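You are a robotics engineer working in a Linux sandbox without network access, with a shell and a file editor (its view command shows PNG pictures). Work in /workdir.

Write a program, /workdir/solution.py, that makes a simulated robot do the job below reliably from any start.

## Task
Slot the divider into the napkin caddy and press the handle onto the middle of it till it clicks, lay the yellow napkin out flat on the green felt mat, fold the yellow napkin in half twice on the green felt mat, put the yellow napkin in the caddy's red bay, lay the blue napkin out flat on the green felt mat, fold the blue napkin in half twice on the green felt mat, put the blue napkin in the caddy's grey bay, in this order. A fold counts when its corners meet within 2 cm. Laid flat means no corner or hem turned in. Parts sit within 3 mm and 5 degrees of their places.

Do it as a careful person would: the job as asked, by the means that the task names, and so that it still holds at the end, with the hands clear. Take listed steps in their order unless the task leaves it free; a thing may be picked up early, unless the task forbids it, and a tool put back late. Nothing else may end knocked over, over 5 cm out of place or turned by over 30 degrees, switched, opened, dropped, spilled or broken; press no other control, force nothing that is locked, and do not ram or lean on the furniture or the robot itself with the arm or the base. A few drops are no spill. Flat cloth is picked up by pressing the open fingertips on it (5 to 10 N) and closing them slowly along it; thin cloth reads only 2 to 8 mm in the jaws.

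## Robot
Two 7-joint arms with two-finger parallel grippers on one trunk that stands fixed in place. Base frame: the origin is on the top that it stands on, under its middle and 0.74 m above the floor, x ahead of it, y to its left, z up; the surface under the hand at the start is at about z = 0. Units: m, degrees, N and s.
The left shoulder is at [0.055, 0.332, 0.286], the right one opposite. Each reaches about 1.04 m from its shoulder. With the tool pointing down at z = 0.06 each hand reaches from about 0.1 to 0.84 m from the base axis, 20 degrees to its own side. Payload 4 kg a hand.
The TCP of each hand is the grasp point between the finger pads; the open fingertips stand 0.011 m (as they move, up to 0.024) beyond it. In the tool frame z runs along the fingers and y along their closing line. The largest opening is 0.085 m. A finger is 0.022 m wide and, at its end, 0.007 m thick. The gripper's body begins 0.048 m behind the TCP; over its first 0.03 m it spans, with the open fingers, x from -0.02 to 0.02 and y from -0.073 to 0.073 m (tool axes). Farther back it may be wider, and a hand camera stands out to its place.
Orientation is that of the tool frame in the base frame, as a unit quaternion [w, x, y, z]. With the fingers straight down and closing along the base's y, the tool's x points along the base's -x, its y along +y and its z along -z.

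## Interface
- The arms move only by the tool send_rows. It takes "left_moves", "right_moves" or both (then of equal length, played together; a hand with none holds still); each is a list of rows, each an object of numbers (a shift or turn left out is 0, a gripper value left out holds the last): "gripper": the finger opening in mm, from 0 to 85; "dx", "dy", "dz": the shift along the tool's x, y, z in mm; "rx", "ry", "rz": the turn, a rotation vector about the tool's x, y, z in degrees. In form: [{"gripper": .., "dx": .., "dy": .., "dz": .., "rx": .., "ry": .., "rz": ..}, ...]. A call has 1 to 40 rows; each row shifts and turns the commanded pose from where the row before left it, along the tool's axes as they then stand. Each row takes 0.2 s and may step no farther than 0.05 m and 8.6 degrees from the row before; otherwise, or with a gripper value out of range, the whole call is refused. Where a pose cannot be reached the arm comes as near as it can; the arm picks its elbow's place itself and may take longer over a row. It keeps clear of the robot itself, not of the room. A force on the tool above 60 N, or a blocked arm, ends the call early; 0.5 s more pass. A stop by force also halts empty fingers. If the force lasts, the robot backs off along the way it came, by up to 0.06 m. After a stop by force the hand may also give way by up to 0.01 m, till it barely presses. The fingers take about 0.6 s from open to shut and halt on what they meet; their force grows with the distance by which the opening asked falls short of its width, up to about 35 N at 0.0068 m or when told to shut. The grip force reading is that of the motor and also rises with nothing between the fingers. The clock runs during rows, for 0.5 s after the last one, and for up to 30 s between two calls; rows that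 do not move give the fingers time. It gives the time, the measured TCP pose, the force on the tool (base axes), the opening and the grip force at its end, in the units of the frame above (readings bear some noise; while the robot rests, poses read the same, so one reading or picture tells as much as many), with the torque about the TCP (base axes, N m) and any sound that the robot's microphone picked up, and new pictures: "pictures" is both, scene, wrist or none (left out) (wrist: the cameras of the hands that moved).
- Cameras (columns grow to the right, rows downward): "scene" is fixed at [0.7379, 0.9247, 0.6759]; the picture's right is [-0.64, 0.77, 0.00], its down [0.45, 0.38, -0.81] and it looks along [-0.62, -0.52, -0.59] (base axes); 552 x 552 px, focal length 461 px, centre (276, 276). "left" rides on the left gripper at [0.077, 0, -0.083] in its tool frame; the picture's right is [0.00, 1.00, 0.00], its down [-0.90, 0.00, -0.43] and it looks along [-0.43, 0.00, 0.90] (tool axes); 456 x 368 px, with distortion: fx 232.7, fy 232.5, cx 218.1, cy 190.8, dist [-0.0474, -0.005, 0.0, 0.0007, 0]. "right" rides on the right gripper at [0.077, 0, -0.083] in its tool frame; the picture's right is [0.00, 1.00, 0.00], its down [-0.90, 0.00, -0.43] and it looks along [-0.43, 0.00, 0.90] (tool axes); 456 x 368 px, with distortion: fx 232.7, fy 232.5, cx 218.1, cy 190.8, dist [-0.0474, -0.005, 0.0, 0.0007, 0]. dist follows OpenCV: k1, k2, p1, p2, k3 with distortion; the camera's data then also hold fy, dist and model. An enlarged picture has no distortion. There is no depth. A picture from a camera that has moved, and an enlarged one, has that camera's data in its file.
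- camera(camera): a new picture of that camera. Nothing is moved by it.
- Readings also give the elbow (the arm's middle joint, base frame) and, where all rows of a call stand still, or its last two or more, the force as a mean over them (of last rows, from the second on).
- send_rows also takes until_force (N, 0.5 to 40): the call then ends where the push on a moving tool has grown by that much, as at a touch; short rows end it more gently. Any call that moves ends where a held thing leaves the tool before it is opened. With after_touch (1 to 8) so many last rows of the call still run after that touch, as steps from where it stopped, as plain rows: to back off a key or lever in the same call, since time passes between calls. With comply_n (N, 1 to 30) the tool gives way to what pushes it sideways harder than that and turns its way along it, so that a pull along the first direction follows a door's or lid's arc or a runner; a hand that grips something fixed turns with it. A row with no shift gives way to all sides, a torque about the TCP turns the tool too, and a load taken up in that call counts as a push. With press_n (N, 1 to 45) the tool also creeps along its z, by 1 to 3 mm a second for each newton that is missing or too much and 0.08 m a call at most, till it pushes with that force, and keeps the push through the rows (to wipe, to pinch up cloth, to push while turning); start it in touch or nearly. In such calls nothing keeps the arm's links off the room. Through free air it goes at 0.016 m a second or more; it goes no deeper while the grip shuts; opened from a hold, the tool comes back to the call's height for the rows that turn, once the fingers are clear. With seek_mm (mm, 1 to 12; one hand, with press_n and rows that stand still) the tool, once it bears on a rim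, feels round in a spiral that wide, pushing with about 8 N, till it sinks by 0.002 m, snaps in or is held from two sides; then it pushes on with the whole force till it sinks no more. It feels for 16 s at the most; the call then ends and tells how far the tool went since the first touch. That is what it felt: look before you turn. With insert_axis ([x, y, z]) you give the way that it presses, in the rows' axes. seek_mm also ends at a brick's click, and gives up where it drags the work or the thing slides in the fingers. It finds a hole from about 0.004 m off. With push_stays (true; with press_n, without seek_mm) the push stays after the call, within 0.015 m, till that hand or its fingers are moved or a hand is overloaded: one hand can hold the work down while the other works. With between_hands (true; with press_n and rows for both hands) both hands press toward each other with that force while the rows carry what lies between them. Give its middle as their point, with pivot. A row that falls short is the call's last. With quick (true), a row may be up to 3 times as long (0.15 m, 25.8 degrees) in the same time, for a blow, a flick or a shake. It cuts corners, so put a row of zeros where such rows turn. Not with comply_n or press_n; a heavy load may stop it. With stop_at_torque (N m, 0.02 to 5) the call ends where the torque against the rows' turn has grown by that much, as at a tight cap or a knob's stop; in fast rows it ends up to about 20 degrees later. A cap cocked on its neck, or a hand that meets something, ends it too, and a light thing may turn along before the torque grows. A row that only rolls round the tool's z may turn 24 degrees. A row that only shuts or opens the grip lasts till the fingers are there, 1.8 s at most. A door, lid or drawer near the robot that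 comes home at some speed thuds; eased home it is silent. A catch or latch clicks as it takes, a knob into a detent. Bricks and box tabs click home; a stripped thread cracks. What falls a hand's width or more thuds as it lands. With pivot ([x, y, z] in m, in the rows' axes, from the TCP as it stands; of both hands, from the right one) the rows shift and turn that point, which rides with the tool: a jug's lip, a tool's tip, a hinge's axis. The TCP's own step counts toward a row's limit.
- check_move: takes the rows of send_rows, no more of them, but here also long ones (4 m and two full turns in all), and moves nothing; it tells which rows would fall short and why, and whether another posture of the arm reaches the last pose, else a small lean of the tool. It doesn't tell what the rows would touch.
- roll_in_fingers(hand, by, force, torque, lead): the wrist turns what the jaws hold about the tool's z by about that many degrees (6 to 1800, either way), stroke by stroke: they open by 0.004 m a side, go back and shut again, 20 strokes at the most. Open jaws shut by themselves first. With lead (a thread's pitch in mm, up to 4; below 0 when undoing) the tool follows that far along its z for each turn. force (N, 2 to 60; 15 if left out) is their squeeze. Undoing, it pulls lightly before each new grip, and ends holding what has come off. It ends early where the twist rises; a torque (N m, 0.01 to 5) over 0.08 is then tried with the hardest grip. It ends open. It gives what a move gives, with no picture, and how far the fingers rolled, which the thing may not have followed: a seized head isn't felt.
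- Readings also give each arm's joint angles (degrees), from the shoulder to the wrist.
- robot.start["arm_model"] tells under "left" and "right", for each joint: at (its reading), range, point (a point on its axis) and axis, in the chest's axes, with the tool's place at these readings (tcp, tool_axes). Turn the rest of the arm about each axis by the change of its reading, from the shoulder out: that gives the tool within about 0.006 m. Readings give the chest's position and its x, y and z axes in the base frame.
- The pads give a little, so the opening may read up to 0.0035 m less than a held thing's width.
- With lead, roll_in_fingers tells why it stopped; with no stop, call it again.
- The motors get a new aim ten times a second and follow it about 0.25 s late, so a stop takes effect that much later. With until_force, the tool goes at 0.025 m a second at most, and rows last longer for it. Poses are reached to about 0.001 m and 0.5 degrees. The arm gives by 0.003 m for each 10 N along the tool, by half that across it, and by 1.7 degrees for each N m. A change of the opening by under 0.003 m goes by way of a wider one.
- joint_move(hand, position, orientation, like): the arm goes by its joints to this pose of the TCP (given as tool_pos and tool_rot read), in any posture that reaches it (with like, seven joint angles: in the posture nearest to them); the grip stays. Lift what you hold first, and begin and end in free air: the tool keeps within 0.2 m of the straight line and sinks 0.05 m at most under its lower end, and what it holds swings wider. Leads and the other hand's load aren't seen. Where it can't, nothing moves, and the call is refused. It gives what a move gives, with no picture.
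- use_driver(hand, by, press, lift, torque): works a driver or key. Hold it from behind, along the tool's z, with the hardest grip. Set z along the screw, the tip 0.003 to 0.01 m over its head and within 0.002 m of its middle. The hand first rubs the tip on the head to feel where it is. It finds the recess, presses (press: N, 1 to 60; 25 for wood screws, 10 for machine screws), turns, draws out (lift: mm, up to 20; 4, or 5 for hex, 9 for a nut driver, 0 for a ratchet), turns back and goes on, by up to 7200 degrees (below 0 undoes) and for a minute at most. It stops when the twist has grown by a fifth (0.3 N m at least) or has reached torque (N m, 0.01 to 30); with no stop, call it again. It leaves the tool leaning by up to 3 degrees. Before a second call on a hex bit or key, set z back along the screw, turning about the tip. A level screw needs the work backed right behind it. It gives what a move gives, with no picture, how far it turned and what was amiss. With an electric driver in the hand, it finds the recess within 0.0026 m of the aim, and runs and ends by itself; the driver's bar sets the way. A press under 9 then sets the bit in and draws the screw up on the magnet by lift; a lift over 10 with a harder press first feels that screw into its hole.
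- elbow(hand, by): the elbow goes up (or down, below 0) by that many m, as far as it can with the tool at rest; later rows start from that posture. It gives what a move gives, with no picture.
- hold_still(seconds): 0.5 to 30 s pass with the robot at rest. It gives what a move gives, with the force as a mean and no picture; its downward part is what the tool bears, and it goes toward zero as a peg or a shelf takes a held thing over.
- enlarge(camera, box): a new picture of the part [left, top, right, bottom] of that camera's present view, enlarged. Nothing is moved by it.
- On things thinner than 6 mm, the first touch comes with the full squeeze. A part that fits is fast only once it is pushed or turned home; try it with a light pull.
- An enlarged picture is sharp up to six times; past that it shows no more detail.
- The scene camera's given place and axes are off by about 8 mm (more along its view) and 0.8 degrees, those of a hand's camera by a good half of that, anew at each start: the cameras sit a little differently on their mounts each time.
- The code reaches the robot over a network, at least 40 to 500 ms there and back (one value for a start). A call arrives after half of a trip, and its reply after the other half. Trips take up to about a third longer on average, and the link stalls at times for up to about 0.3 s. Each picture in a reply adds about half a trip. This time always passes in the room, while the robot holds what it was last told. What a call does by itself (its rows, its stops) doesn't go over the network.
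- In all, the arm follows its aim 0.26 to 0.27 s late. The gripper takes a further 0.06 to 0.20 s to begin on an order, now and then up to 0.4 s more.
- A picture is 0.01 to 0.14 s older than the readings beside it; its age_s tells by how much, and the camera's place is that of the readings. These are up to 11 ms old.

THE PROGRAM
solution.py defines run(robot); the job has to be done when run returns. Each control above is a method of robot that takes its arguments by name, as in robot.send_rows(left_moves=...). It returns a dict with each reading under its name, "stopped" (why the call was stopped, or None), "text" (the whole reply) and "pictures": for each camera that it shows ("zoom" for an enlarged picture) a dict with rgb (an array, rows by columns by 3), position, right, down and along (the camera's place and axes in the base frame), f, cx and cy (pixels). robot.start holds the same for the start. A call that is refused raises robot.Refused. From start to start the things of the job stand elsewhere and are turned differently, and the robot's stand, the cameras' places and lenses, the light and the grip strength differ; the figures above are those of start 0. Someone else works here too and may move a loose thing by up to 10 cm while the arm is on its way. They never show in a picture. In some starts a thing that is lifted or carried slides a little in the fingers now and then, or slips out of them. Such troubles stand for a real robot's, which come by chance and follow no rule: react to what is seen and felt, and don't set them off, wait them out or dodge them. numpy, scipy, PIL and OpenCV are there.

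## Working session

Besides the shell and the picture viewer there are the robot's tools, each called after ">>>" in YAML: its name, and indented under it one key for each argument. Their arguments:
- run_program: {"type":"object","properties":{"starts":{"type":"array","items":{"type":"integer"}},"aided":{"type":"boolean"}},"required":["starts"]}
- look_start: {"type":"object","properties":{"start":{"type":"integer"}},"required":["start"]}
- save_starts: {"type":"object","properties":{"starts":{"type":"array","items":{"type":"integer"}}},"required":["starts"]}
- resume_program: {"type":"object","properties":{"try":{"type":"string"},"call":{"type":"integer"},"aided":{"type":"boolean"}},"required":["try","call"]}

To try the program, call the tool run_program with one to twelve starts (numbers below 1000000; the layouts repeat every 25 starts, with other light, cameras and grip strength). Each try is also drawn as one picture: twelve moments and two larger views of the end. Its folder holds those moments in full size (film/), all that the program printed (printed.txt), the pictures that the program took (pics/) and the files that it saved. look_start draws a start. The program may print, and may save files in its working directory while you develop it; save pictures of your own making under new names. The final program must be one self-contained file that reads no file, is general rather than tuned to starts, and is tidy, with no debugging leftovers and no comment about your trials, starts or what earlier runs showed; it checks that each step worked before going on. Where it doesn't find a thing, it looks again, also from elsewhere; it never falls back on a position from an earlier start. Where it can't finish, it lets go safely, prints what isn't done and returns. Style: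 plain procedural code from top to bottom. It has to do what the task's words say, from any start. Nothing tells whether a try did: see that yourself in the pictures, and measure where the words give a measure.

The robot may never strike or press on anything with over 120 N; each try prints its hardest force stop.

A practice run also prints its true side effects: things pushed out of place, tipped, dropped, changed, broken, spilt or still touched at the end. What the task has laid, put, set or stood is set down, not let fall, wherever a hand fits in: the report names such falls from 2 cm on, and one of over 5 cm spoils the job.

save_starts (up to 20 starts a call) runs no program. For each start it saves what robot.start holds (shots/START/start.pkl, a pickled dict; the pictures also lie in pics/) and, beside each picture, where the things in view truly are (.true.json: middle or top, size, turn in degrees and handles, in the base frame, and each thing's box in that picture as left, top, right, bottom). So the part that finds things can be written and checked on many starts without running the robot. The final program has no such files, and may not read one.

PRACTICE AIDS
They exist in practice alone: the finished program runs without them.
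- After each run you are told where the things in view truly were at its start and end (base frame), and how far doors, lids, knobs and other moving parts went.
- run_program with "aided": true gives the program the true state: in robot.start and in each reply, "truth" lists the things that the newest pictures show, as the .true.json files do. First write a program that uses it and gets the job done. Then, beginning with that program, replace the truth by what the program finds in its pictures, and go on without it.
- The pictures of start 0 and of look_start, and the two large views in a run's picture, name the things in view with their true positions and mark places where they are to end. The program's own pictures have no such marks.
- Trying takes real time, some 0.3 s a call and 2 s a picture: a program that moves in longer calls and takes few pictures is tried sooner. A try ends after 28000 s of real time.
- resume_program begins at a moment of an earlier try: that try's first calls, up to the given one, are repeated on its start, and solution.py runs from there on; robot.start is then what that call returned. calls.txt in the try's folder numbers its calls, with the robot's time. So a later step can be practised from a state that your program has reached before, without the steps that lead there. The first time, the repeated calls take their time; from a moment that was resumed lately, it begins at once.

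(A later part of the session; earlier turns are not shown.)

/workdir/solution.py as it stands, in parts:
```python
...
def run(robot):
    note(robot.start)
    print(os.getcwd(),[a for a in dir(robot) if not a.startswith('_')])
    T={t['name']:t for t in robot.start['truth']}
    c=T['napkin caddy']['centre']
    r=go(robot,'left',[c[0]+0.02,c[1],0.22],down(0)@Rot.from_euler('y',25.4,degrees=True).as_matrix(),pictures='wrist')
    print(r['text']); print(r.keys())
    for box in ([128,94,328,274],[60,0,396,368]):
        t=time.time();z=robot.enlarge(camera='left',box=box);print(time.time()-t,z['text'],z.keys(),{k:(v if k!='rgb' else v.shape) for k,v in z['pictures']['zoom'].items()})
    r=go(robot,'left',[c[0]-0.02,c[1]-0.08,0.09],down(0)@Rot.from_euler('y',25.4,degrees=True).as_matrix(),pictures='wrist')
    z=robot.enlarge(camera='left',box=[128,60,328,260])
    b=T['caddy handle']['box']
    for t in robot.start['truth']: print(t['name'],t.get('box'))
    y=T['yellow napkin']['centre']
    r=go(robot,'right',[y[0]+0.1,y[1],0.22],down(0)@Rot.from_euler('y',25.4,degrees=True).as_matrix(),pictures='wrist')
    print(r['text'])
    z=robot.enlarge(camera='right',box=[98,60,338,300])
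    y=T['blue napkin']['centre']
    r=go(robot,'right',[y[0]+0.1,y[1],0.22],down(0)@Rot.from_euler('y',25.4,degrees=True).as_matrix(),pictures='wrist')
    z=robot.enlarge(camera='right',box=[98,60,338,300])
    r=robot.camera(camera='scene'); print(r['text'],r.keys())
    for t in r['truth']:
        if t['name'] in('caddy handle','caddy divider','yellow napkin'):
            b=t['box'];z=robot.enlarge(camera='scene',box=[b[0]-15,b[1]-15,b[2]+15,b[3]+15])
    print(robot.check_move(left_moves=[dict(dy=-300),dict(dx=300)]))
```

>>> run_program:
  starts: [2]
  aided: true

```text
start 2: the program crashed; ended at 4 s after 5 calls; force stops 0; side effects: none; picture: runs/004_start2/film.png
truly, at the start (base frame, m): napkin caddy middle [0.242, 0.663, 0.02], turned 90.0 degrees; caddy divider middle [0.157, 0.663, 0.044], turned 90.0 degrees; caddy handle middle [0.332, 0.664, 0.017], turned 100.0 degrees; yellow napkin middle [0.361, 0.134, 0.015], its own corners [[0.42, 0.04, 0.001], [0.43, 0.131, 0.001], [0.247, 0.202, 0.006], [0.325, 0.079, 0.001]], 31% lying open; green felt mat top [0.25, 0.375, 0.003], turned 90.0 degrees; caddy's red bay top [0.333, 0.664, 0.006], turned 90.0 degrees; blue napkin middle [0.112, 0.113, 0.019], its own corners [[0.101, 0.076, 0.001], [0.017, 0.142, 0.028], [0.082, 0.211, 0.007], [0.158, 0.114, 0.003]], 32% lying open; caddy's grey bay top [0.152, 0.663, 0.006], turned 90.0 degrees; teal sock middle [0.27, -0.11, 0.004], its own corners (two of the hem, then the upper outer ends) [[0.413, -0.142, 0.005], [0.276, -0.044, 0.005], [0.119, -0.122, 0.006], [0.147, -0.172, 0.007]], the middle of its top edge [0.299, -0.114, 0.001], 100% lying open; teal sock middle [0.27, -0.215, 0.004], its own corners (two of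 the hem, then the upper outer ends) [[0.413, -0.247, 0.005], [0.276, -0.149, 0.005], [0.119, -0.227, 0.006], [0.147, -0.277, 0.007]], the middle of its top edge [0.299, -0.219, 0.001], 100% lying open
truly, at the end (base frame, m): napkin caddy middle [0.242, 0.663, 0.02], turned 90.0 degrees; caddy divider middle [0.157, 0.663, 0.044], turned 90.0 degrees; caddy handle middle [0.332, 0.664, 0.017], turned 100.0 degrees; yellow napkin middle [0.361, 0.134, 0.015], its own corners [[0.42, 0.04, 0.001], [0.43, 0.131, 0.001], [0.247, 0.202, 0.006], [0.325, 0.079, 0.001]], 31% lying open; green felt mat top [0.25, 0.375, 0.003], turned 90.0 degrees; caddy's red bay top [0.333, 0.664, 0.006], turned 90.0 degrees; blue napkin middle [0.112, 0.113, 0.019], its own corners [[0.101, 0.076, 0.001], [0.017, 0.142, 0.028], [0.082, 0.211, 0.007], [0.158, 0.114, 0.003]], 32% lying open; caddy's grey bay top [0.152, 0.663, 0.006], turned 90.0 degrees; teal sock middle [0.27, -0.11, 0.004], its own corners (two of the hem, then the upper outer ends) [[0.413, -0.142, 0.005], [0.276, -0.044, 0.005], [0.119, -0.122, 0.006], [0.147, -0.172, 0.007]], the middle of its top edge [0.299, -0.114, 0.001], 100% lying open; teal sock middle [0.27, -0.215, 0.004], its own corners (two of the hem, then the upper outer ends) [[0.413, -0.247, 0.005], [0.276, -0.149, 0.005], [0.119, -0.227, 0.006], [0.147, -0.277, 0.007]], the middle of its top edge [0.299, -0.219, 0.001], 100% lying open
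left_tool_rot: [-0.222, 0.002, 0.975, 0.003]
left_contact_force: [0.8, 0.3, 0.0]
left_ft_torque: [0.01, 0.02, 0.0]
left_grip_width: 0.0853
left_grasp_force: 0.0
left_joint angles: [-36.4, 28.3, 12.4, 92.0, 13.6, 77.8, -136.4]
left_elbow: [0.2184, 0.4518, 0.6569]
right_tool_pos: [0.451, 0.0877, 0.2751]
right_tool_rot: [0.0, 0.0, 1.0, 0.0]
right_contact_force: [0.8, 0.3, 0.0]
right_ft_torque: [0.05, -0.01, 0.02]
right_grip_width: 0.0851
right_grasp_force: 0.1
right_joint angles: [50.3, 38.0, 7.6, 58.1, -4.7, 84.1, 136.1]
right_elbow: [0.2319, -0.1369, 0.6166]
left joints allow a turn about the tool's z of: [360.0, -110.0]
chest position: [0.0002, -0.0, 0.2858]
chest axes: [[1.0, -0.0001, 0.0], [0.0001, 1.0, 0.0], [0.0, 0.0, 1.0]]
dict_keys(['stopped', 'text', 't', 'left_tool_pos', 'left_tool_rot', 'left_contact_force', 'left_ft_torque', 'left_grip_width', 'left_grasp_force', 'left_joint angles', 'left_elbow', 'right_tool_pos', 'right_tool_rot', 'right_contact_force', 'right_ft_torque', 'right_grip_width', 'right_grasp_force', 'right_joint angles', 'right_elbow', "left joints allow a turn about the tool's z of", 'chest position', 'chest axes', 'truth', 'pictures'])
0.635822057723999 2.03 times; it has an f, cx and cy of its own dict_keys(['stopped', 'text', '2.03 times; it has an f, cx and cy of its own', 'truth', 'pictures']) {'position': array([0.2294, 0.6631, 0.3289]), 'right': array([0.0054, 1.    , 0.004 ]), 'down': array([ 1.0e+00, -5.4e-03, -1.0e-04]), 'along': array([-1.e-04,  4.e-03, -1.e+00]), 'f': 472.2, 'cx': 207.2, 'cy': 200.5, 'age_s': 0.104, 'rgb': (373, 456, 3)}
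0.6525719165802002 0.93 times; it has an f, cx and cy of its own dict_keys(['stopped', 'text', '0.93 times; it has an f, cx and cy of its own', 'truth', 'pictures']) {'position': array([0.2291, 0.6633, 0.3289]), 'right': array([0.0048, 1.    , 0.0033]), 'down': array([ 1.0e+00, -4.8e-03,  6.0e-04]), 'along': array([ 6.0e-04,  3.3e-03, -1.0e+00]), 'f': 217.3, 'cx': 217.4, 'cy': 193.9, 'age_s': 0.124, 'rgb': (373, 456, 3)}
go 4 1.7365765571594238 4.0 None [0.2215, 0.5808, 0.0902] [-32.6, 32.6, 11.4, 117.1, 13.9, 50.5, -147.7]
Traceback (most recent call last):
  File "solution.py", line 35, in run
    b=T['caddy handle']['box']
      ~~~~~~~~~~~~~~~~~^^^^^^^
KeyError: 'box'
```

```bash
cd /workdir; sed -i "/b=T\['caddy handle'\]\['box'\]/d" solution.py; python3 - <<'E'
s=open('/workdir/solution.py').read()
s=s.replace("b=t['box'];z=robot.enlarge(camera='scene',box=[b[0]-15,b[1]-15,b[2]+15,b[3]+15])","P=r['pictures']['scene'];d=np.array(t['centre'])-P['position'];u=P['cx']+P['f']*d@P['right']/(d@P['along']);v=P['cy']+P['f']*d@P['down']/(d@P['along']);z=robot.enlarge(camera='scene',box=[int(u-60),int(v-60),int(u+60),int(v+60)])")
open('/workdir/solution.py','w').write(s)
E
ls runs/004_start2 runs/004_start2/*/; cat runs/004_start2/calls.txt | cut -c1-300; head -3 runs/004_start2/printed.txt
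```

```text
runs/004_start2:
calls.txt
film
film.png
pics
printed.txt
solution.py

runs/004_start2/film/:
00_0s.png
01_0s.png
02_0s.png
03_0s.png
04_0s.png
05_0s.png
06_4s.png
07_4s.png
08_4s.png
09_4s.png
10_4s.png
11_4s.png

runs/004_start2/pics/:
000_left.json
000_left.png
000_right.json
000_right.png
000_scene.json
000_scene.png
001_left.json
001_left.png
002_zoom.json
002_zoom.png
003_zoom.json
003_zoom.png
004_left.json
004_left.png
005_zoom.json
005_zoom.png
1 2.0 s send_rows
2 2.2 s enlarge
3 2.5 s enlarge
4 4.0 s send_rows
5 4.2 s enlarge
/workdir/runs/004_start2 ['Refused', 'start']
go 7 2.6521782875061035 2.0 None [0.2622, 0.6631, 0.2211] [-36.4, 28.3, 12.4, 92.0, 13.6, 77.8, -136.4]
t: 2.0
```

>>> run_program:
  starts: [2]
  aided: true

```text
start 2: the program ran to its end; ended at 10 s after 14 calls; force stops 0; side effects: none; picture: runs/005_start2/film.png
truly, at the start (base frame, m): napkin caddy middle [0.242, 0.663, 0.02], turned 90.0 degrees; caddy divider middle [0.157, 0.663, 0.044], turned 90.0 degrees; caddy handle middle [0.332, 0.664, 0.017], turned 100.0 degrees; yellow napkin middle [0.361, 0.134, 0.015], its own corners [[0.42, 0.04, 0.001], [0.43, 0.131, 0.001], [0.247, 0.202, 0.006], [0.325, 0.079, 0.001]], 31% lying open; green felt mat top [0.25, 0.375, 0.003], turned 90.0 degrees; caddy's red bay top [0.333, 0.664, 0.006], turned 90.0 degrees; blue napkin middle [0.112, 0.113, 0.019], its own corners [[0.101, 0.076, 0.001], [0.017, 0.142, 0.028], [0.082, 0.211, 0.007], [0.158, 0.114, 0.003]], 32% lying open; caddy's grey bay top [0.152, 0.663, 0.006], turned 90.0 degrees; teal sock middle [0.27, -0.11, 0.004], its own corners (two of the hem, then the upper outer ends) [[0.413, -0.142, 0.005], [0.276, -0.044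, 0.005], [0.119, -0.122, 0.006], [0.147, -0.172, 0.007]], the middle of its top edge [0.299, -0.114, 0.001], 100% lying open; teal sock middle [0.27, -0.215, 0.004], its own corners (two of the hem, then the upper outer ends) [[0.413, -0.247, 0.005], [0.276, -0.149, 0.005], [0.119, -0.227, 0.006], [0.147, -0.277, 0.007]], the middle of its top edge [0.299, -0.219, 0.001], 100% lying open
truly, at the end (base frame, m): napkin caddy middle [0.242, 0.663, 0.02], turned 90.0 degrees; caddy divider middle [0.157, 0.663, 0.044], turned 90.0 degrees; caddy handle middle [0.332, 0.664, 0.017], turned 100.0 degrees; yellow napkin middle [0.361, 0.134, 0.015], its own corners [[0.42, 0.04, 0.001], [0.43, 0.131, 0.001], [0.247, 0.202, 0.006], [0.325, 0.079, 0.001]], 31% lying open; green felt mat top [0.25, 0.375, 0.003], turned 90.0 degrees; caddy's red bay top [0.333, 0.664, 0.006], turned 90.0 degrees; blue napkin middle [0.112, 0.113, 0.019], its own corners [[0.101, 0.076, 0.001], [0.017, 0.142, 0.028], [0.082, 0.211, 0.007], [0.158, 0.114, 0.003]], 32% lying open; caddy's grey bay top [0.152, 0.663, 0.006], turned 90.0 degrees; teal sock middle [0.27, -0.11, 0.004], its own corners (two of the hem, then the upper outer ends) [[0.413, -0.142, 0.005], [0.276, -0.044, 0.005], [0.119, -0.122, 0.006], [0.147, -0.172, 0.007]], the middle of its top edge [0.299, -0.114, 0.001], 100% lying open; teal sock middle [0.27, -0.215, 0.004], its own corners (two of the hem, then the upper outer ends) [[0.413, -0.247, 0.005], [0.276, -0.149, 0.005], [0.119, -0.227, 0.006], [0.147, -0.277, 0.007]], the middle of its top edge [0.299, -0.219, 0.001], 100% lying open
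w 2 (row 2: the arm would meet the robot's body; short by 0.21 m and 0.0 degrees; no clear posture reaches the last pose from here; it does with the tool turned by [10.0, -11.0, -4.0] degrees about the base axes)", 'left hand would fall short': "row 2 (row 2: the arm would meet the robot's body; short by 0.21 m and 0.0 degrees; no clear posture reaches the last pose from here; it does with the tool turned by [10.0, -11.0, -4.0] degrees about the base axes)", 'truth': [{'name': 'napkin caddy', 'centre': [0.242, 0.663, 0.02], 'size': [0.19, 0.37, 0.04], 'yaw': 90.0, 'tilt': 0, 'foot_top_z': [0.0, 0.04]}, {'name': 'caddy divider', 'centre': [0.157, 0.663, 0.044], 'size': [0.214, 0.007, 0.07], 'yaw': 90.0, 'tilt': 90, 'foot_top_z': [0.04, 0.047]}, {'name': 'caddy handle', 'centre': [0.332, 0.664, 0.017], 'size': [0.09, 0.022, 0.022], 'yaw': 100.0, 'tilt': 0, 'foot_top_z': [0.006, 0.028]}, {'name': 'yellow napkin', 'centre': [0.361, 0.134, 0.015], 'corners': [[0.444, 0.123, 0.016], [0.252, 0.232, 0.011], [0.253, 0.138, 0.029], [0.42, 0.04, 0.001]], 'top_z': 0.056, 'own_corners': [[0.42, 0.04, 0.001], [0.43, 0.131, 0.001], [0.247, 0.202, 0.006], [0.325, 0.079, 0.001]], 'lies_open': 0.31}, {'name': 'green felt mat', 'top': [0.25, 0.375, 0.003], 'size': [0.346, 0.366], 'yaw': 90.0}, {'name': "caddy's red bay", 'top': [0.333, 0.664, 0.006], 'size': [0.176, 0.174], 'yaw': 90.0}, {'name': 'blue napkin', 'centre': [0.112, 0.113, 0.019], 'corners': [[0.208, 0.107, 0.001], [0.193, 0.199, 0.018], [0.017, 0.142, 0.028], [0.047, 0.044, 0.003]], 'top_z': 0.074, 'own_corners': [[0.101, 0.076, 0.001], [0.017, 0.142, 0.028], [0.082, 0.211, 0.007], [0.158, 0.114, 0.003]], 'lies_open': 0.32}, {'name': "caddy's grey bay", 'top': [0.152, 0.663, 0.006], 'size': [0.176, 0.174], 'yaw': 90.0}, {'name':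 'teal sock', 'centre': [0.27, -0.11, 0.004], 'corners': [[0.411, -0.146, 0.005], [0.398, -0.101, 0.006], [0.119, -0.122, 0.006], [0.147, -0.172, 0.007]], 'top_z': 0.012, 'own_corners': [[0.413, -0.142, 0.005], [0.276, -0.044, 0.005], [0.119, -0.122, 0.006], [0.147, -0.172, 0.007]], 'lies_open': 1.0, 'neck': [0.299, -0.114, 0.001]}, {'name': 'teal sock', 'centre': [0.27, -0.215, 0.004], 'corners': [[0.411, -0.251, 0.005], [0.398, -0.206, 0.006], [0.119, -0.227, 0.006], [0.147, -0.277, 0.007]], 'top_z': 0.012, 'own_corners': [[0.413, -0.247, 0.005], [0.276, -0.149, 0.005], [0.119, -0.227, 0.006], [0.147, -0.277, 0.007]], 'lies_open': 1.0, 'neck': [0.299, -0.219, 0.001]}], 'pictures': {}}
```

```bash
cd /workdir; cat > tools/mont.py <<'E'
import sys,glob
from PIL import Image,ImageDraw
# usage: mont.py out cols scale files...
out,cols,sc=sys.argv[1],int(sys.argv[2]),float(sys.argv[3])
fs=sys.argv[4:]
ims=[Image.open(f).convert('RGB') for f in fs]
ims=[i.resize((int(i.width*sc),int(i.height*sc)),Image.LANCZOS) if sc!=1 else i for i in ims]
w=max(i.width for i in ims);h=max(i.height for i in ims)
W=Image.new('RGB',(w*min(cols,len(ims)),h*((len(ims)+cols-1)//cols)))
for k,(i,f) in enumerate(zip(ims,fs)):
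    ImageDraw.Draw(i).text((2,2),f.split('/')[-1][:-4],fill=(255,0,255))
    W.paste(i,(w*(k%cols),h*(k//cols)))
W.save('/workdir/view/'+out+'.png')
E
grep -E "^go|times" runs/005_start2/printed.txt | cut -c1-200; python3 tools/mont.py a 3 1 runs/005_start2/pics/{001,002,004,005,007,009,011,012,013}*.png
```

```text
go 7 2.240612268447876 2.0 None [0.2622, 0.6631, 0.2211] [-36.4, 28.3, 12.4, 92.0, 13.6, 77.8, -136.4]
0.5737247467041016 2.03 times; it has an f, cx and cy of its own dict_keys(['stopped', 'text', '2.03 times; it has an f, cx and cy of its own', 'truth', 'pictures']) {'position': array([0.2294, 0.6631
0.547868013381958 0.93 times; it has an f, cx and cy of its own dict_keys(['stopped', 'text', '0.93 times; it has an f, cx and cy of its own', 'truth', 'pictures']) {'position': array([0.2292, 0.6633,
go 4 1.5193588733673096 4.0 None [0.2217, 0.5809, 0.0902] [-32.6, 32.6, 11.4, 117.1, 13.9, 50.5, -147.8]
go 4 1.8563966751098633 5.9 None [0.4608, 0.1287, 0.2251] [41.2, 66.8, 0.6, 12.7, -17.6, 117.5, 133.4]
go 7 2.146273612976074 8.7 None [0.212, 0.1147, 0.2202] [55.3, 35.2, -3.1, 79.4, -20.1, 80.0, 127.9]Traceback (most recent call last):
  File "/workdir/tools/mont.py", line 6, in <module>
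    ims=[Image.open(f).convert('RGB') for f in fs]
         ~~~~~~~~~~^^^
    fp = builtins.open(filename, "rb")
FileNotFoundError: [Errno 2] No such file or directory: 'runs/005_start2/pics/007*.png'
```

View /workdir/view/a.png

```text
The path /workdir/view/a.png does not exist. Please provide a valid path.
```

```bash
cd /workdir; ls runs/005_start2/pics/; python3 tools/mont.py a 3 1 $(ls runs/005_start2/pics/*.png | grep -v 000_)
```

```text
000_left.json
000_left.png
000_right.json
000_right.png
000_scene.json
000_scene.png
001_left.json
001_left.png
002_zoom.json
002_zoom.png
003_zoom.json
003_zoom.png
004_left.json
004_left.png
005_zoom.json
005_zoom.png
006_right.json
006_right.png
008_zoom.json
008_zoom.png
009_right.json
009_right.png
010_zoom.json
010_zoom.png
011_scene.json
011_scene.png
012_zoom.json
012_zoom.png
013_zoom.json
013_zoom.png
014_zoom.json
014_zoom.png
```

View /workdir/view/a.png

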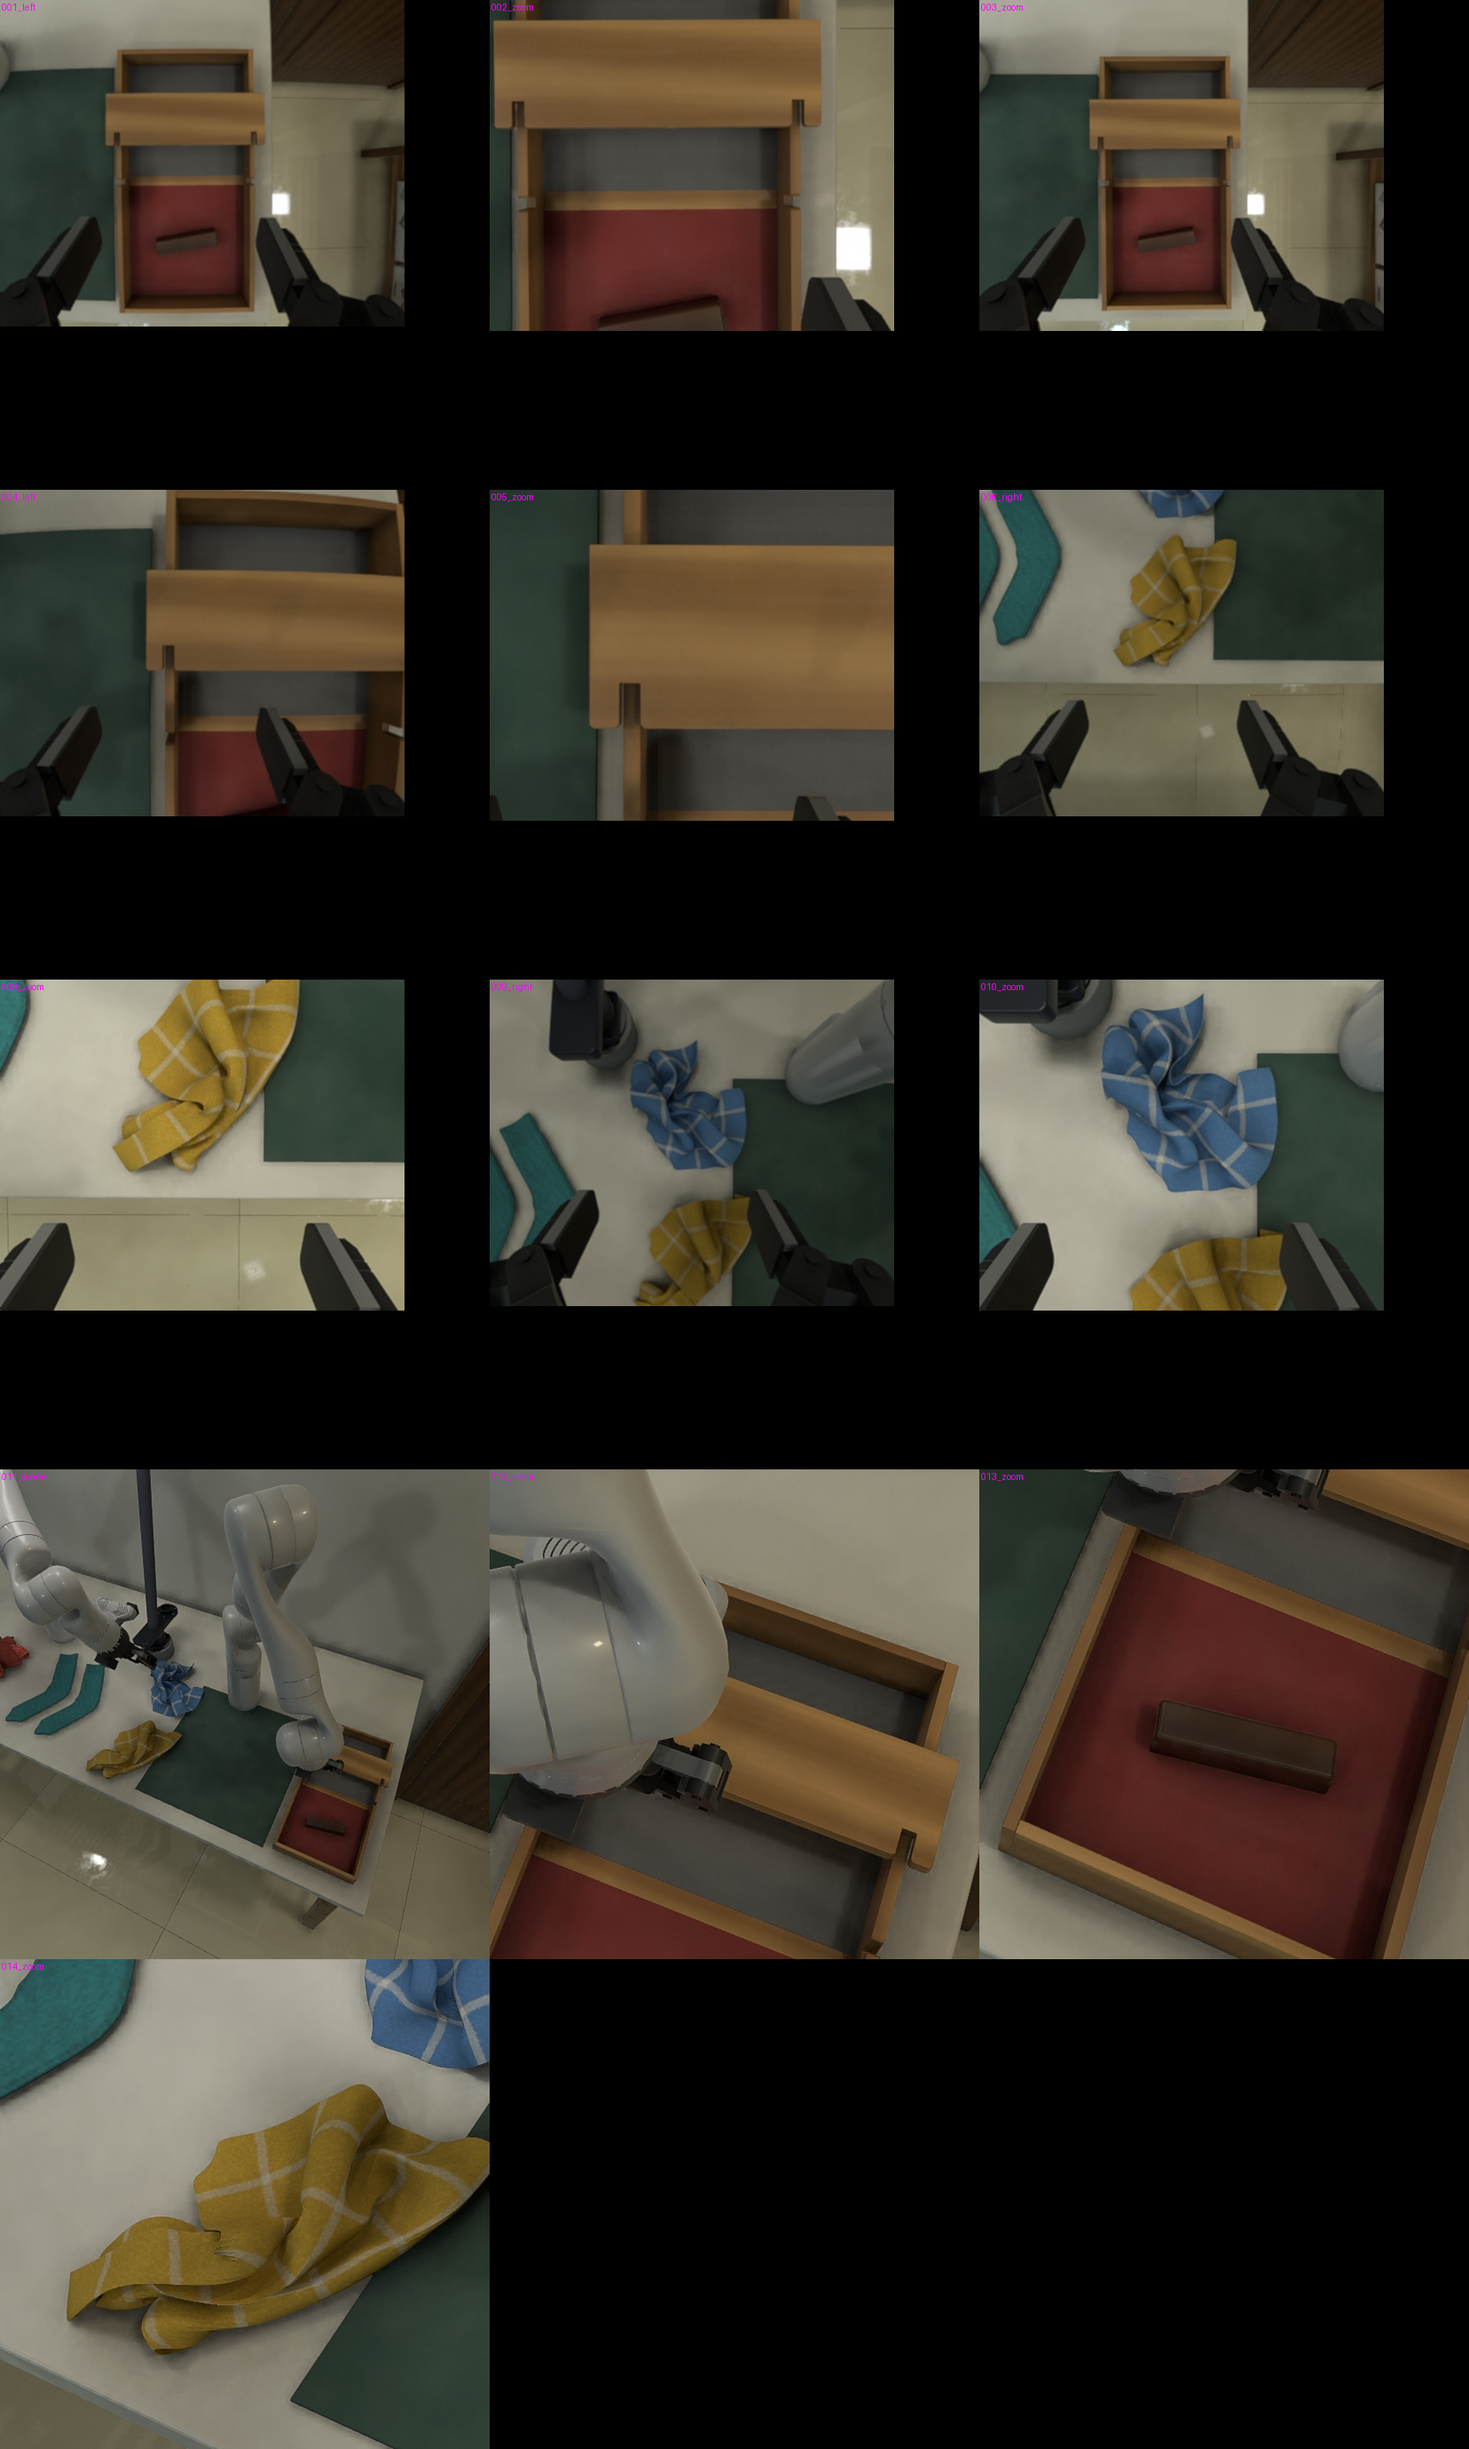

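```bash
cd /workdir; mkdir -p src; cat > tools/mont.py <<'E'
import sys,glob
from PIL import Image,ImageDraw
# usage: mont.py out cols width files...
out,cols,wd=sys.argv[1],int(sys.argv[2]),int(sys.argv[3])
fs=sys.argv[4:]
ims=[Image.open(f).convert('RGB') for f in fs]
ims=[i.resize((wd,int(i.height*wd/i.width)),Image.LANCZOS) for i in ims]
rows=[ims[i:i+cols] for i in range(0,len(ims),cols)]
hs=[max(i.height for i in r) for r in rows]
W=Image.new('RGB',(wd*min(cols,len(ims)),sum(hs)))
for k,(i,f) in enumerate(zip(ims,fs)):
    ImageDraw.Draw(i).text((2,2),(f.split('/')[1][:3]+' ' if f.startswith('runs') else '')+f.split('/')[-1][:-4],fill=(255,0,255))
    W.paste(i,(wd*(k%cols),sum(hs[:k//cols])))
W.save('/workdir/view/'+out+'.png')
E
cat > src/xlib.py <<'E'
import numpy as np, time, pickle, os, json, cv2
from scipy.spatial.transform import Rotation as Rot
np.set_printoptions(precision=4,suppress=True,linewidth=200)
S={}
BASE={'left':np.array([0.06,0.33]),'right':np.array([0.06,-0.33])}
def note(r):
    S['r']=r; return r
def pose(h):
    r=S['r']; q=r[h+'_tool_rot']
    return np.array(r[h+'_tool_pos']),Rot.from_quat([q[1],q[2],q[3],q[0]]).as_matrix()
def down(yaw,lean=0,toward=None):
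    "yaw: direction of camera side; lean toward direction"
    toward=yaw if toward is None else toward
    a=np.radians(toward)
    return Rot.from_rotvec(np.radians(lean)*np.array([np.sin(a),-np.cos(a),0])).as_matrix()@Rot.from_euler('z',yaw,degrees=True).as_matrix()@np.diag([1.,-1,-1])
def interp(a,b,n):
    rv=Rot.from_matrix(a[1].T@b[1]).as_rotvec()
    return [(a[0]+(np.array(b[0])-a[0])*(i+1)/n,a[1]@Rot.from_rotvec(rv*(i+1)/n).as_matrix()) for i in range(n)]
def count(a,b,step):
    return int(max(1,np.ceil(np.linalg.norm(np.array(b[0])-a[0])/step),np.ceil(np.degrees(Rot.from_matrix(a[1].T@b[1]).magnitude())/8)))
def play(paths,grip=None,**kw):
    rows={}
    for h,path in paths.items():
        p,R=pose(h);rows[h]=[]
        for q,Q in path:
            d=R.T@(q-p)*1000;w=np.degrees(Rot.from_matrix(R.T@Q).as_rotvec())
            rows[h].append(dict(dx=d[0],dy=d[1],dz=d[2],rx=w[0],ry=w[1],rz=w[2]));p,R=q,Q
        if grip is not None: rows[h][0]['gripper']=grip
    n=len(path)
    for i in range(0,n,40):
        t=time.time();t0=S['r']['t']
        r=note(S['robot'].send_rows(**{h+'_moves':v[i:i+40] for h,v in rows.items()},**kw))
        print('go',n,'real %.1f sim %.1f'%(time.time()-t,r['t']-t0),r['stopped'],*[(h,r[h+'_tool_pos'],'err %.4f'%np.linalg.norm(pose(h)[0]-paths[h][-1][0]),r[h+'_grip_width'],r[h+'_contact_force']) for h in paths],[k for k in r if k not in S['robot'].start and 'allow' not in k])
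    return r
def go(step=0.04,grip=None,left=None,right=None,**kw):
    W={h:(w if isinstance(w,list) else [w]) for h,w in (('left',left),('right',right)) if w is not None}
    P={h:[pose(h)] for h in W}
    for k in range(len(list(W.values())[0])):
        n=max(count(P[h][-1],W[h][k],step) for h in W)
        for h in W: P[h]+=interp(P[h][-1],W[h][k],n)
    return play({h:p[1:] for h,p in P.items()},grip,**kw)
def mv(h,p,R=None,**kw):
    return go(**{h:(np.array(p,float),pose(h)[1] if R is None else R)},**kw)
def fk(h,q):
    m=S['robot'].start['arm_model'][h]
    R=np.eye(3);t=np.zeros(3);pts=[]
    for a,p,q0,qq in zip(m['axis'],m['point'],m['at'],q):
        pts.append(R@p+t)
        Ri=Rot.from_rotvec(np.array(a)/np.linalg.norm(a)*np.radians(qq-q0)).as_matrix()
        t=R@(p-Ri@p)+t;R=R@Ri
    c=np.array(S['robot'].start['chest position'])
    return R@m['tcp']+t+c,R@np.array(m['tool_axes']).T,np.array(pts)+c
def ik(h,p,R):
    w=np.array(p)-0.3095*R[:,2]-[*BASE[h],0.2857]
    az=np.arctan2(w[1],w[0]);d=np.linalg.norm(w);a,b=0.4208,0.3143
    el=np.arccos(np.clip((d*d-a*a-b*b)/(2*a*b),-1,1))
    sh=np.arctan2(np.hypot(*w[:2]),w[2])-np.arctan2(b*np.sin(el),a+b*np.cos(el))
    F=Rot.from_euler('ZY',[az,sh+el]).as_matrix()
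    e=Rot.from_matrix(F.T@R@np.diag([-1,-1,1.])).as_euler('ZYZ')
    return np.degrees([az,sh,0,el,*e])*([-1,1,1,1,1,1,1] if h=='left' else [1,1,1,1,-1,1,-1])
def jm(h,p,R):
    q=Rot.from_matrix(R).as_quat();t=time.time();t0=S['r']['t']
    r=note(S['robot'].joint_move(hand=h,position=[float(x) for x in p],orientation=[q[3],q[0],q[1],q[2]],like=[float(x) for x in np.clip(ik(h,p,R),-174,174)]))
    print('jm real %.1f sim %.1f'%(time.time()-t,r['t']-t0),r['stopped'],r[h+'_tool_pos'],r[h+'_joint angles'],ik(h,p,R).round())
    return r
def truth(name):
    for r in (S['r'],None):
        r=r or S['robot'].camera(camera='scene')
        for t in r['truth']:
            if t['name']==name: return t
def proj(P,p):
    d=np.array(p)-P['position'];return np.array([P['cx']+P['f']*d@P['right']/(d@P['along']),P['cy']+P['f']*d@P['down']/(d@P['along'])]),d@P['along']
def snap(p,rad=0.2,name=None):
    P=S['robot'].start['pictures']['scene'];u,z=proj(P,p);s=min(275,rad*P['f']/z);u=np.clip(u,s,551-s)
    r=S['robot'].enlarge(camera='scene',box=[int(u[0]-s),int(u[1]-s),int(u[0]+s),int(u[1]+s)])
    mark(r,'zoom');return r
def mark(r,cam):
    P=r['pictures'][cam];im=P['rgb'][:,:,::-1].copy()
    for t in r.get('truth',[]):
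        if t['name'].endswith('napkin'):
            for i,c in enumerate(t['own_corners']):
                u,z=proj(P,c)
                if z>0.01:
                    u=tuple(int(x) for x in u);cv2.circle(im,u,3,(0,0,255),1);cv2.putText(im,str(i),(u[0]+4,u[1]-4),0,0.4,(0,0,255))
    S['n']=S.get('n',0)+1;cv2.imwrite('m%03d.png'%S['n'],im)
def cam(h):
    r=S['robot'].camera(camera=h);mark(r,h);return r
def rows(h,rr,**kw):
    t=time.time();t0=S['r']['t']
    r=note(S['robot'].send_rows(**{h+'_moves':rr},**kw))
    print('rows real %.1f sim %.1f'%(time.time()-t,r['t']-t0),r['stopped'],r[h+'_tool_pos'],r[h+'_grip_width'],r[h+'_grasp_force'],r[h+'_contact_force'],[(k,r[k]) for k in r if k not in S['robot'].start and 'allow' not in k])
    return r
def pinch(h,p,R,w=30,f=6):
    mv(h,[p[0],p[1],0.06],R,grip=w)
    mv(h,[p[0],p[1],0.032],R)
    mv(h,[p[0],p[1],0.012],R,step=0.003,until_force=3)
    rows(h,[dict(gripper=float(g)) for g in np.linspace(w,0,7)],press_n=f)
def init(robot):
    S['robot']=robot;note(robot.start)
    if 'arm_model' not in robot.start: robot.start['arm_model']=pickle.load(open('/workdir/shots/0/start.pkl','rb'))['arm_model']
    if 'scene' not in robot.start['pictures']: robot.start['pictures']['scene']=robot.camera(camera='scene')['pictures']['scene']
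E
python3 - <<'E'
import sys;sys.path.insert(0,'/workdir/src')
from xlib import *
class R: start=pickle.load(open('/workdir/shots/0/start.pkl','rb'))
init(R)
for h in ('left','right'):
    for q in ([20,30,0,80,25,60,40],[-30,50,0,60,-40,50,-100]):
        p,Q,pts=fk(h,q);print(h,q,ik(h,p,Q))
    print(fk(h,[0]*7))
E
```

```text
left [20, 30, 0, 80, 25, 60, 40] [20.1431 30.0153  0.     79.9996 25.0291 60.0428 39.8455]
left [-30, 50, 0, 60, -40, 50, -100] [ -29.8796   50.0219    0.       59.9108  -39.93     49.9793 -100.1697]
(array([0.06  , 0.3286, 1.3304]), array([[-1.    ,  0.0001, -0.    ],
       [-0.    , -1.    , -0.    ],
       [-0.    , -0.    ,  1.    ]]), array([[0.0601, 0.33  , 0.1574],
       [0.0601, 0.3354, 0.2857],
       [0.0601, 0.3418, 0.4962],
       [0.06  , 0.3353, 0.7065],
       [0.0601, 0.329 , 0.915 ],
       [0.0601, 0.3288, 1.0209],
       [0.06  , 0.3286, 1.1884]]))
right [20, 30, 0, 80, 25, 60, 40] [20.1515 30.0209  0.     79.9973 25.0234 60.0406 39.8459]
right [-30, 50, 0, 60, -40, 50, -100] [ -29.8796   50.0268    0.       59.9107  -39.939    49.9816 -100.1641]
(array([ 0.0601, -0.3287,  1.3303]), array([[-1.    ,  0.0002,  0.    ],
       [-0.0002, -1.    , -0.0001],
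       [ 0.    , -0.0001,  1.    ]]), array([[ 0.0601, -0.33  ,  0.1574],
       [ 0.0601, -0.3353,  0.2857],
       [ 0.0601, -0.3418,  0.4961],
       [ 0.0601, -0.3353,  0.7065],
       [ 0.0601, -0.329 ,  0.9149],
       [ 0.0601, -0.3288,  1.0208],
       [ 0.0601, -0.3287,  1.1882]]))
```

```bash
cd /workdir; cat src/xlib.py - > solution.py <<'E'
def run(robot):
    init(robot)
    t=truth('yellow napkin');c=np.array(t['own_corners'][2]);m=np.array(t['centre'])
    d=m-c;d[2]=0;d/=np.linalg.norm(d)
    p=c+0.02*d
    jm('right',[p[0],p[1],0.15],down(120))
    pinch('right',p,down(120))
    snap(p,0.08);cam('right')
    mv('right',[0.3,0.15,0.2]);snap([0.3,0.15,0.1])
    mv('right',[0.3,0.15,0.46],down(120,25,63));snap([0.3,0.15,0.25],0.28);cam('right')
    print(truth('yellow napkin'))
    t=time.time();r=note(robot.hold_still(seconds=2));print(time.time()-t,r['right_contact_force'])
    snap([0.3,0.15,0.25],0.28)
    print(truth('yellow napkin'))
    mv('right',[0.3,0.45,0.44],down(120,60,70));snap([0.3,0.45,0.25],0.28)
    mv('right',[0.3,0.40,0.33],down(120,50,70));snap([0.3,0.4,0.15],0.28)
    mv('right',[0.3,0.15,0.04],down(120,0,70));snap([0.3,0.3,0.05],0.28)
    print(truth('yellow napkin'))
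    rows('right',[dict(gripper=40)]);mv('right',[0.3,0.15,0.12]);mv('right',[0.3,0.33,0.3],down(75,25));cam('right');snap([0.3,0.3,0.0],0.28)
    print(truth('yellow napkin'))
E
```

```text
(no output)
```

>>> run_program:
  starts: [2]
  aided: true

```text
start 2: the program ran to its end; ended at 36 s after 25 calls; force stops 0; side effects: none; picture: runs/006_start2/film.png
truly, at the start (base frame, m): napkin caddy middle [0.242, 0.663, 0.02], turned 90.0 degrees; caddy divider middle [0.157, 0.663, 0.044], turned 90.0 degrees; caddy handle middle [0.332, 0.664, 0.017], turned 100.0 degrees; yellow napkin middle [0.361, 0.134, 0.015], its own corners [[0.42, 0.04, 0.001], [0.43, 0.131, 0.001], [0.247, 0.202, 0.006], [0.325, 0.079, 0.001]], 31% lying open; green felt mat top [0.25, 0.375, 0.003], turned 90.0 degrees; caddy's red bay top [0.333, 0.664, 0.006], turned 90.0 degrees; blue napkin middle [0.112, 0.113, 0.019], its own corners [[0.101, 0.076, 0.001], [0.017, 0.142, 0.028], [0.082, 0.211, 0.007], [0.158, 0.114, 0.003]], 32% lying open; caddy's grey bay top [0.152, 0.663, 0.006], turned 90.0 degrees; teal sock middle [0.27, -0.11, 0.004], its own corners (two of the hem, then the upper outer ends) [[0.413, -0.142, 0.005], [0.276, -0.044, 0.005], [0.119, -0.122, 0.006], [0.147, -0.172, 0.007]], the middle of its top edge [0.299, -0.114, 0.001], 100% lying open; teal sock middle [0.27, -0.215, 0.004], its own corners (two of the hem, then the upper outer ends) [[0.413, -0.247, 0.005], [0.276, -0.149, 0.005], [0.119, -0.227, 0.006], [0.147, -0.277, 0.007]], the middle of its top edge [0.299, -0.219, 0.001], 100% lying open
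truly, at the end (base frame, m): napkin caddy middle [0.242, 0.663, 0.02], turned 90.0 degrees; caddy divider middle [0.157, 0.663, 0.044], turned 90.0 degrees; caddy handle middle [0.332, 0.664, 0.017], turned 100.0 degrees; yellow napkin middle [0.344, 0.247, 0.014], its own corners [[0.373, 0.41, 0.004], [0.306, 0.332, 0.019], [0.273, 0.191, 0.001], [0.342, 0.202, 0.004]], 33% lying open; green felt mat top [0.25, 0.375, 0.003], turned 90.0 degrees; caddy's red bay top [0.333, 0.664, 0.006], turned 90.0 degrees; blue napkin middle [0.112, 0.113, 0.019], its own corners [[0.101, 0.076, 0.001], [0.017, 0.142, 0.028], [0.082, 0.211, 0.007], [0.158, 0.114, 0.003]], 32% lying open; caddy's grey bay top [0.152, 0.663, 0.006], turned 90.0 degrees
e commanded pose now lies on the row's line, as far along as the tool got ('right', [0.2639, 0.1929, 0.0281], 'err 0.0161', 0.0303, [1.2, 0.3, 0.1]) ['stopped in row 4 (right hand)']
rows real 17.9 sim 7.3 None [0.2643, 0.1926, 0.0283] 0.0024 4.0 [0.0, -1.3, 7.2] [('left_mean force', [-0.02, 0.0, 0.07]), ('right_mean force', [0.12, -0.33, 6.02])]
go 5 real 6.3 sim 2.3 None ('right', [0.2999, 0.149, 0.1976], 'err 0.0026', 0.002, [-0.1, 0.7, 0.5]) []
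go 7 real 6.2 sim 2.3 None ('right', [0.3018, 0.149, 0.4599], 'err 0.0021', 0.002, [0.4, 0.4, -1.0]) []
{'name': 'yellow napkin', 'centre': [0.315, 0.15, 0.303], 'corners': [[0.38, 0.153, 0.246], [0.348, 0.211, 0.185], [0.26, 0.183, 0.424], [0.27, 0.081, 0.222]], 'top_z': 0.454, 'own_corners': [[0.326, 0.211, 0.143], [0.286, 0.145, 0.201], [0.26, 0.183, 0.424], [0.306, 0.107, 0.27]], 'lies_open': 0.15}
5.101532936096191 [-0.4, -0.8, -0.2]
{'name': 'yellow napkin', 'centre': [0.318, 0.142, 0.302], 'corners': [[0.376, 0.145, 0.244], [0.344, 0.2, 0.181], [0.258, 0.181, 0.425], [0.284, 0.069, 0.222]], 'top_z': 0.453, 'own_corners': [[0.323, 0.196, 0.139], [0.298, 0.128, 0.199], [0.258, 0.181, 0.425], [0.31, 0.086, 0.274]], 'lies_open': 0.14}
go 8 real 7.3 sim 2.5 None ('right', [0.2996, 0.4513, 0.4411], 'err 0.0017', 0.002, [-0.3, -0.1, 0.0]) []
go 4 real 3.6 sim 1.8 None ('right', [0.3003, 0.4, 0.3295], 'err 0.0006', 0.002, [0.6, 0.0, -1.3]) []
go 10 real 8.4 sim 2.9 None ('right', [0.3017, 0.153, 0.0403], 'err 0.0035', 0.002, [0.0, -0.2, 0.4]) []
{'name': 'yellow napkin', 'centre': [0.338, 0.245, 0.015], 'corners': [[0.411, 0.301, 0.011], [0.372, 0.408, 0.004], [0.265, 0.185, 0.001], [0.316, 0.13, 0.016]], 'top_z': 0.044, 'own_corners': [[0.372, 0.408, 0.004], [0.307, 0.331, 0.02], [0.265, 0.185, 0.001], [0.341, 0.202, 0.003]], 'lies_open': 0.32}
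rows real 2.9 sim 1.5 None [0.3014, 0.1534, 0.0406] 0.04 0.0 [-0.6, 1.1, 0.1] [('left_mean force', [0.02, -0.02, -0.02]), ('right_mean force', [-0.28, -0.07, 0.15])]
go 2 real 2.7 sim 1.1 None ('right', [0.3004, 0.1473, 0.1179], 'err 0.0034', 0.04, [0.0, -0.1, 0.0]) []
go 7 real 1.6 sim 2.1 None ('right', [0.299, 0.3331, 0.2984], 'err 0.0036', 0.04, [0.4, -0.2, -1.0]) []
{'name': 'yellow napkin', 'centre': [0.344, 0.247, 0.014], 'corners': [[0.417, 0.294, 0.015], [0.373, 0.41, 0.004], [0.278, 0.165, 0.011], [0.327, 0.133, 0.021]], 'top_z': 0.041, 'own_corners': [[0.373, 0.41, 0.004], [0.306, 0.332, 0.019], [0.273, 0.191, 0.001], [0.342, 0.202, 0.004]], 'lies_open': 0.33}
```

```bash
cd /workdir; D=$(ls -d runs/*/ | tail -1); cut -c1-330 $D/printed.txt; python3 tools/mont.py a 4 400 $D/m*.png
```

```text
jm real 3.2 sim 5.0 None [0.2642, 0.1913, 0.15] [69.6, 41.6, 2.0, 74.9, -1.3, 63.7, 52.5] [69. 42.  0. 75.  0. 63. 51.]
go 3 real 1.5 sim 1.3 None ('right', [0.2645, 0.1917, 0.0601], 'err 0.0003', 0.0303, [-0.3, 0.4, 0.0]) []
go 1 real 1.4 sim 0.9 None ('right', [0.2643, 0.1929, 0.033], 'err 0.0015', 0.0303, [0.2, 1.0, 0.0]) []
go 8 real 3.1 sim 1.4 stopped in row 4 (right hand): the force on the tool changed by as much as was asked; the commanded pose now lies on the row's line, as far along as the tool got ('right', [0.2639, 0.1929, 0.0281], 'err 0.0161', 0.0303, [1.2, 0.3, 0.1]) ['stopped in row 4 (right hand)']
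rows real 17.9 sim 7.3 None [0.2643, 0.1926, 0.0283] 0.0024 4.0 [0.0, -1.3, 7.2] [('left_mean force', [-0.02, 0.0, 0.07]), ('right_mean force', [0.12, -0.33, 6.02])]
go 5 real 6.3 sim 2.3 None ('right', [0.2999, 0.149, 0.1976], 'err 0.0026', 0.002, [-0.1, 0.7, 0.5]) []
go 7 real 6.2 sim 2.3 None ('right', [0.3018, 0.149, 0.4599], 'err 0.0021', 0.002, [0.4, 0.4, -1.0]) []
{'name': 'yellow napkin', 'centre': [0.315, 0.15, 0.303], 'corners': [[0.38, 0.153, 0.246], [0.348, 0.211, 0.185], [0.26, 0.183, 0.424], [0.27, 0.081, 0.222]], 'top_z': 0.454, 'own_corners': [[0.326, 0.211, 0.143], [0.286, 0.145, 0.201], [0.26, 0.183, 0.424], [0.306, 0.107, 0.27]], 'lies_open': 0.15}
5.101532936096191 [-0.4, -0.8, -0.2]
{'name': 'yellow napkin', 'centre': [0.318, 0.142, 0.302], 'corners': [[0.376, 0.145, 0.244], [0.344, 0.2, 0.181], [0.258, 0.181, 0.425], [0.284, 0.069, 0.222]], 'top_z': 0.453, 'own_corners': [[0.323, 0.196, 0.139], [0.298, 0.128, 0.199], [0.258, 0.181, 0.425], [0.31, 0.086, 0.274]], 'lies_open': 0.14}
go 8 real 7.3 sim 2.5 None ('right', [0.2996, 0.4513, 0.4411], 'err 0.0017', 0.002, [-0.3, -0.1, 0.0]) []
go 4 real 3.6 sim 1.8 None ('right', [0.3003, 0.4, 0.3295], 'err 0.0006', 0.002, [0.6, 0.0, -1.3]) []
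go 10 real 8.4 sim 2.9 None ('right', [0.3017, 0.153, 0.0403], 'err 0.0035', 0.002, [0.0, -0.2, 0.4]) []
{'name': 'yellow napkin', 'centre': [0.338, 0.245, 0.015], 'corners': [[0.411, 0.301, 0.011], [0.372, 0.408, 0.004], [0.265, 0.185, 0.001], [0.316, 0.13, 0.016]], 'top_z': 0.044, 'own_corners': [[0.372, 0.408, 0.004], [0.307, 0.331, 0.02], [0.265, 0.185, 0.001], [0.341, 0.202, 0.003]], 'lies_open': 0.32}
rows real 2.9 sim 1.5 None [0.3014, 0.1534, 0.0406] 0.04 0.0 [-0.6, 1.1, 0.1] [('left_mean force', [0.02, -0.02, -0.02]), ('right_mean force', [-0.28, -0.07, 0.15])]
go 2 real 2.7 sim 1.1 None ('right', [0.3004, 0.1473, 0.1179], 'err 0.0034', 0.04, [0.0, -0.1, 0.0]) []
go 7 real 1.6 sim 2.1 None ('right', [0.299, 0.3331, 0.2984], 'err 0.0036', 0.04, [0.4, -0.2, -1.0]) []
{'name': 'yellow napkin', 'centre': [0.344, 0.247, 0.014], 'corners': [[0.417, 0.294, 0.015], [0.373, 0.41, 0.004], [0.278, 0.165, 0.011], [0.327, 0.133, 0.021]], 'top_z': 0.041, 'own_corners': [[0.373, 0.41, 0.004], [0.306, 0.332, 0.019], [0.273, 0.191, 0.001], [0.342, 0.202, 0.004]], 'lies_open': 0.33}
```

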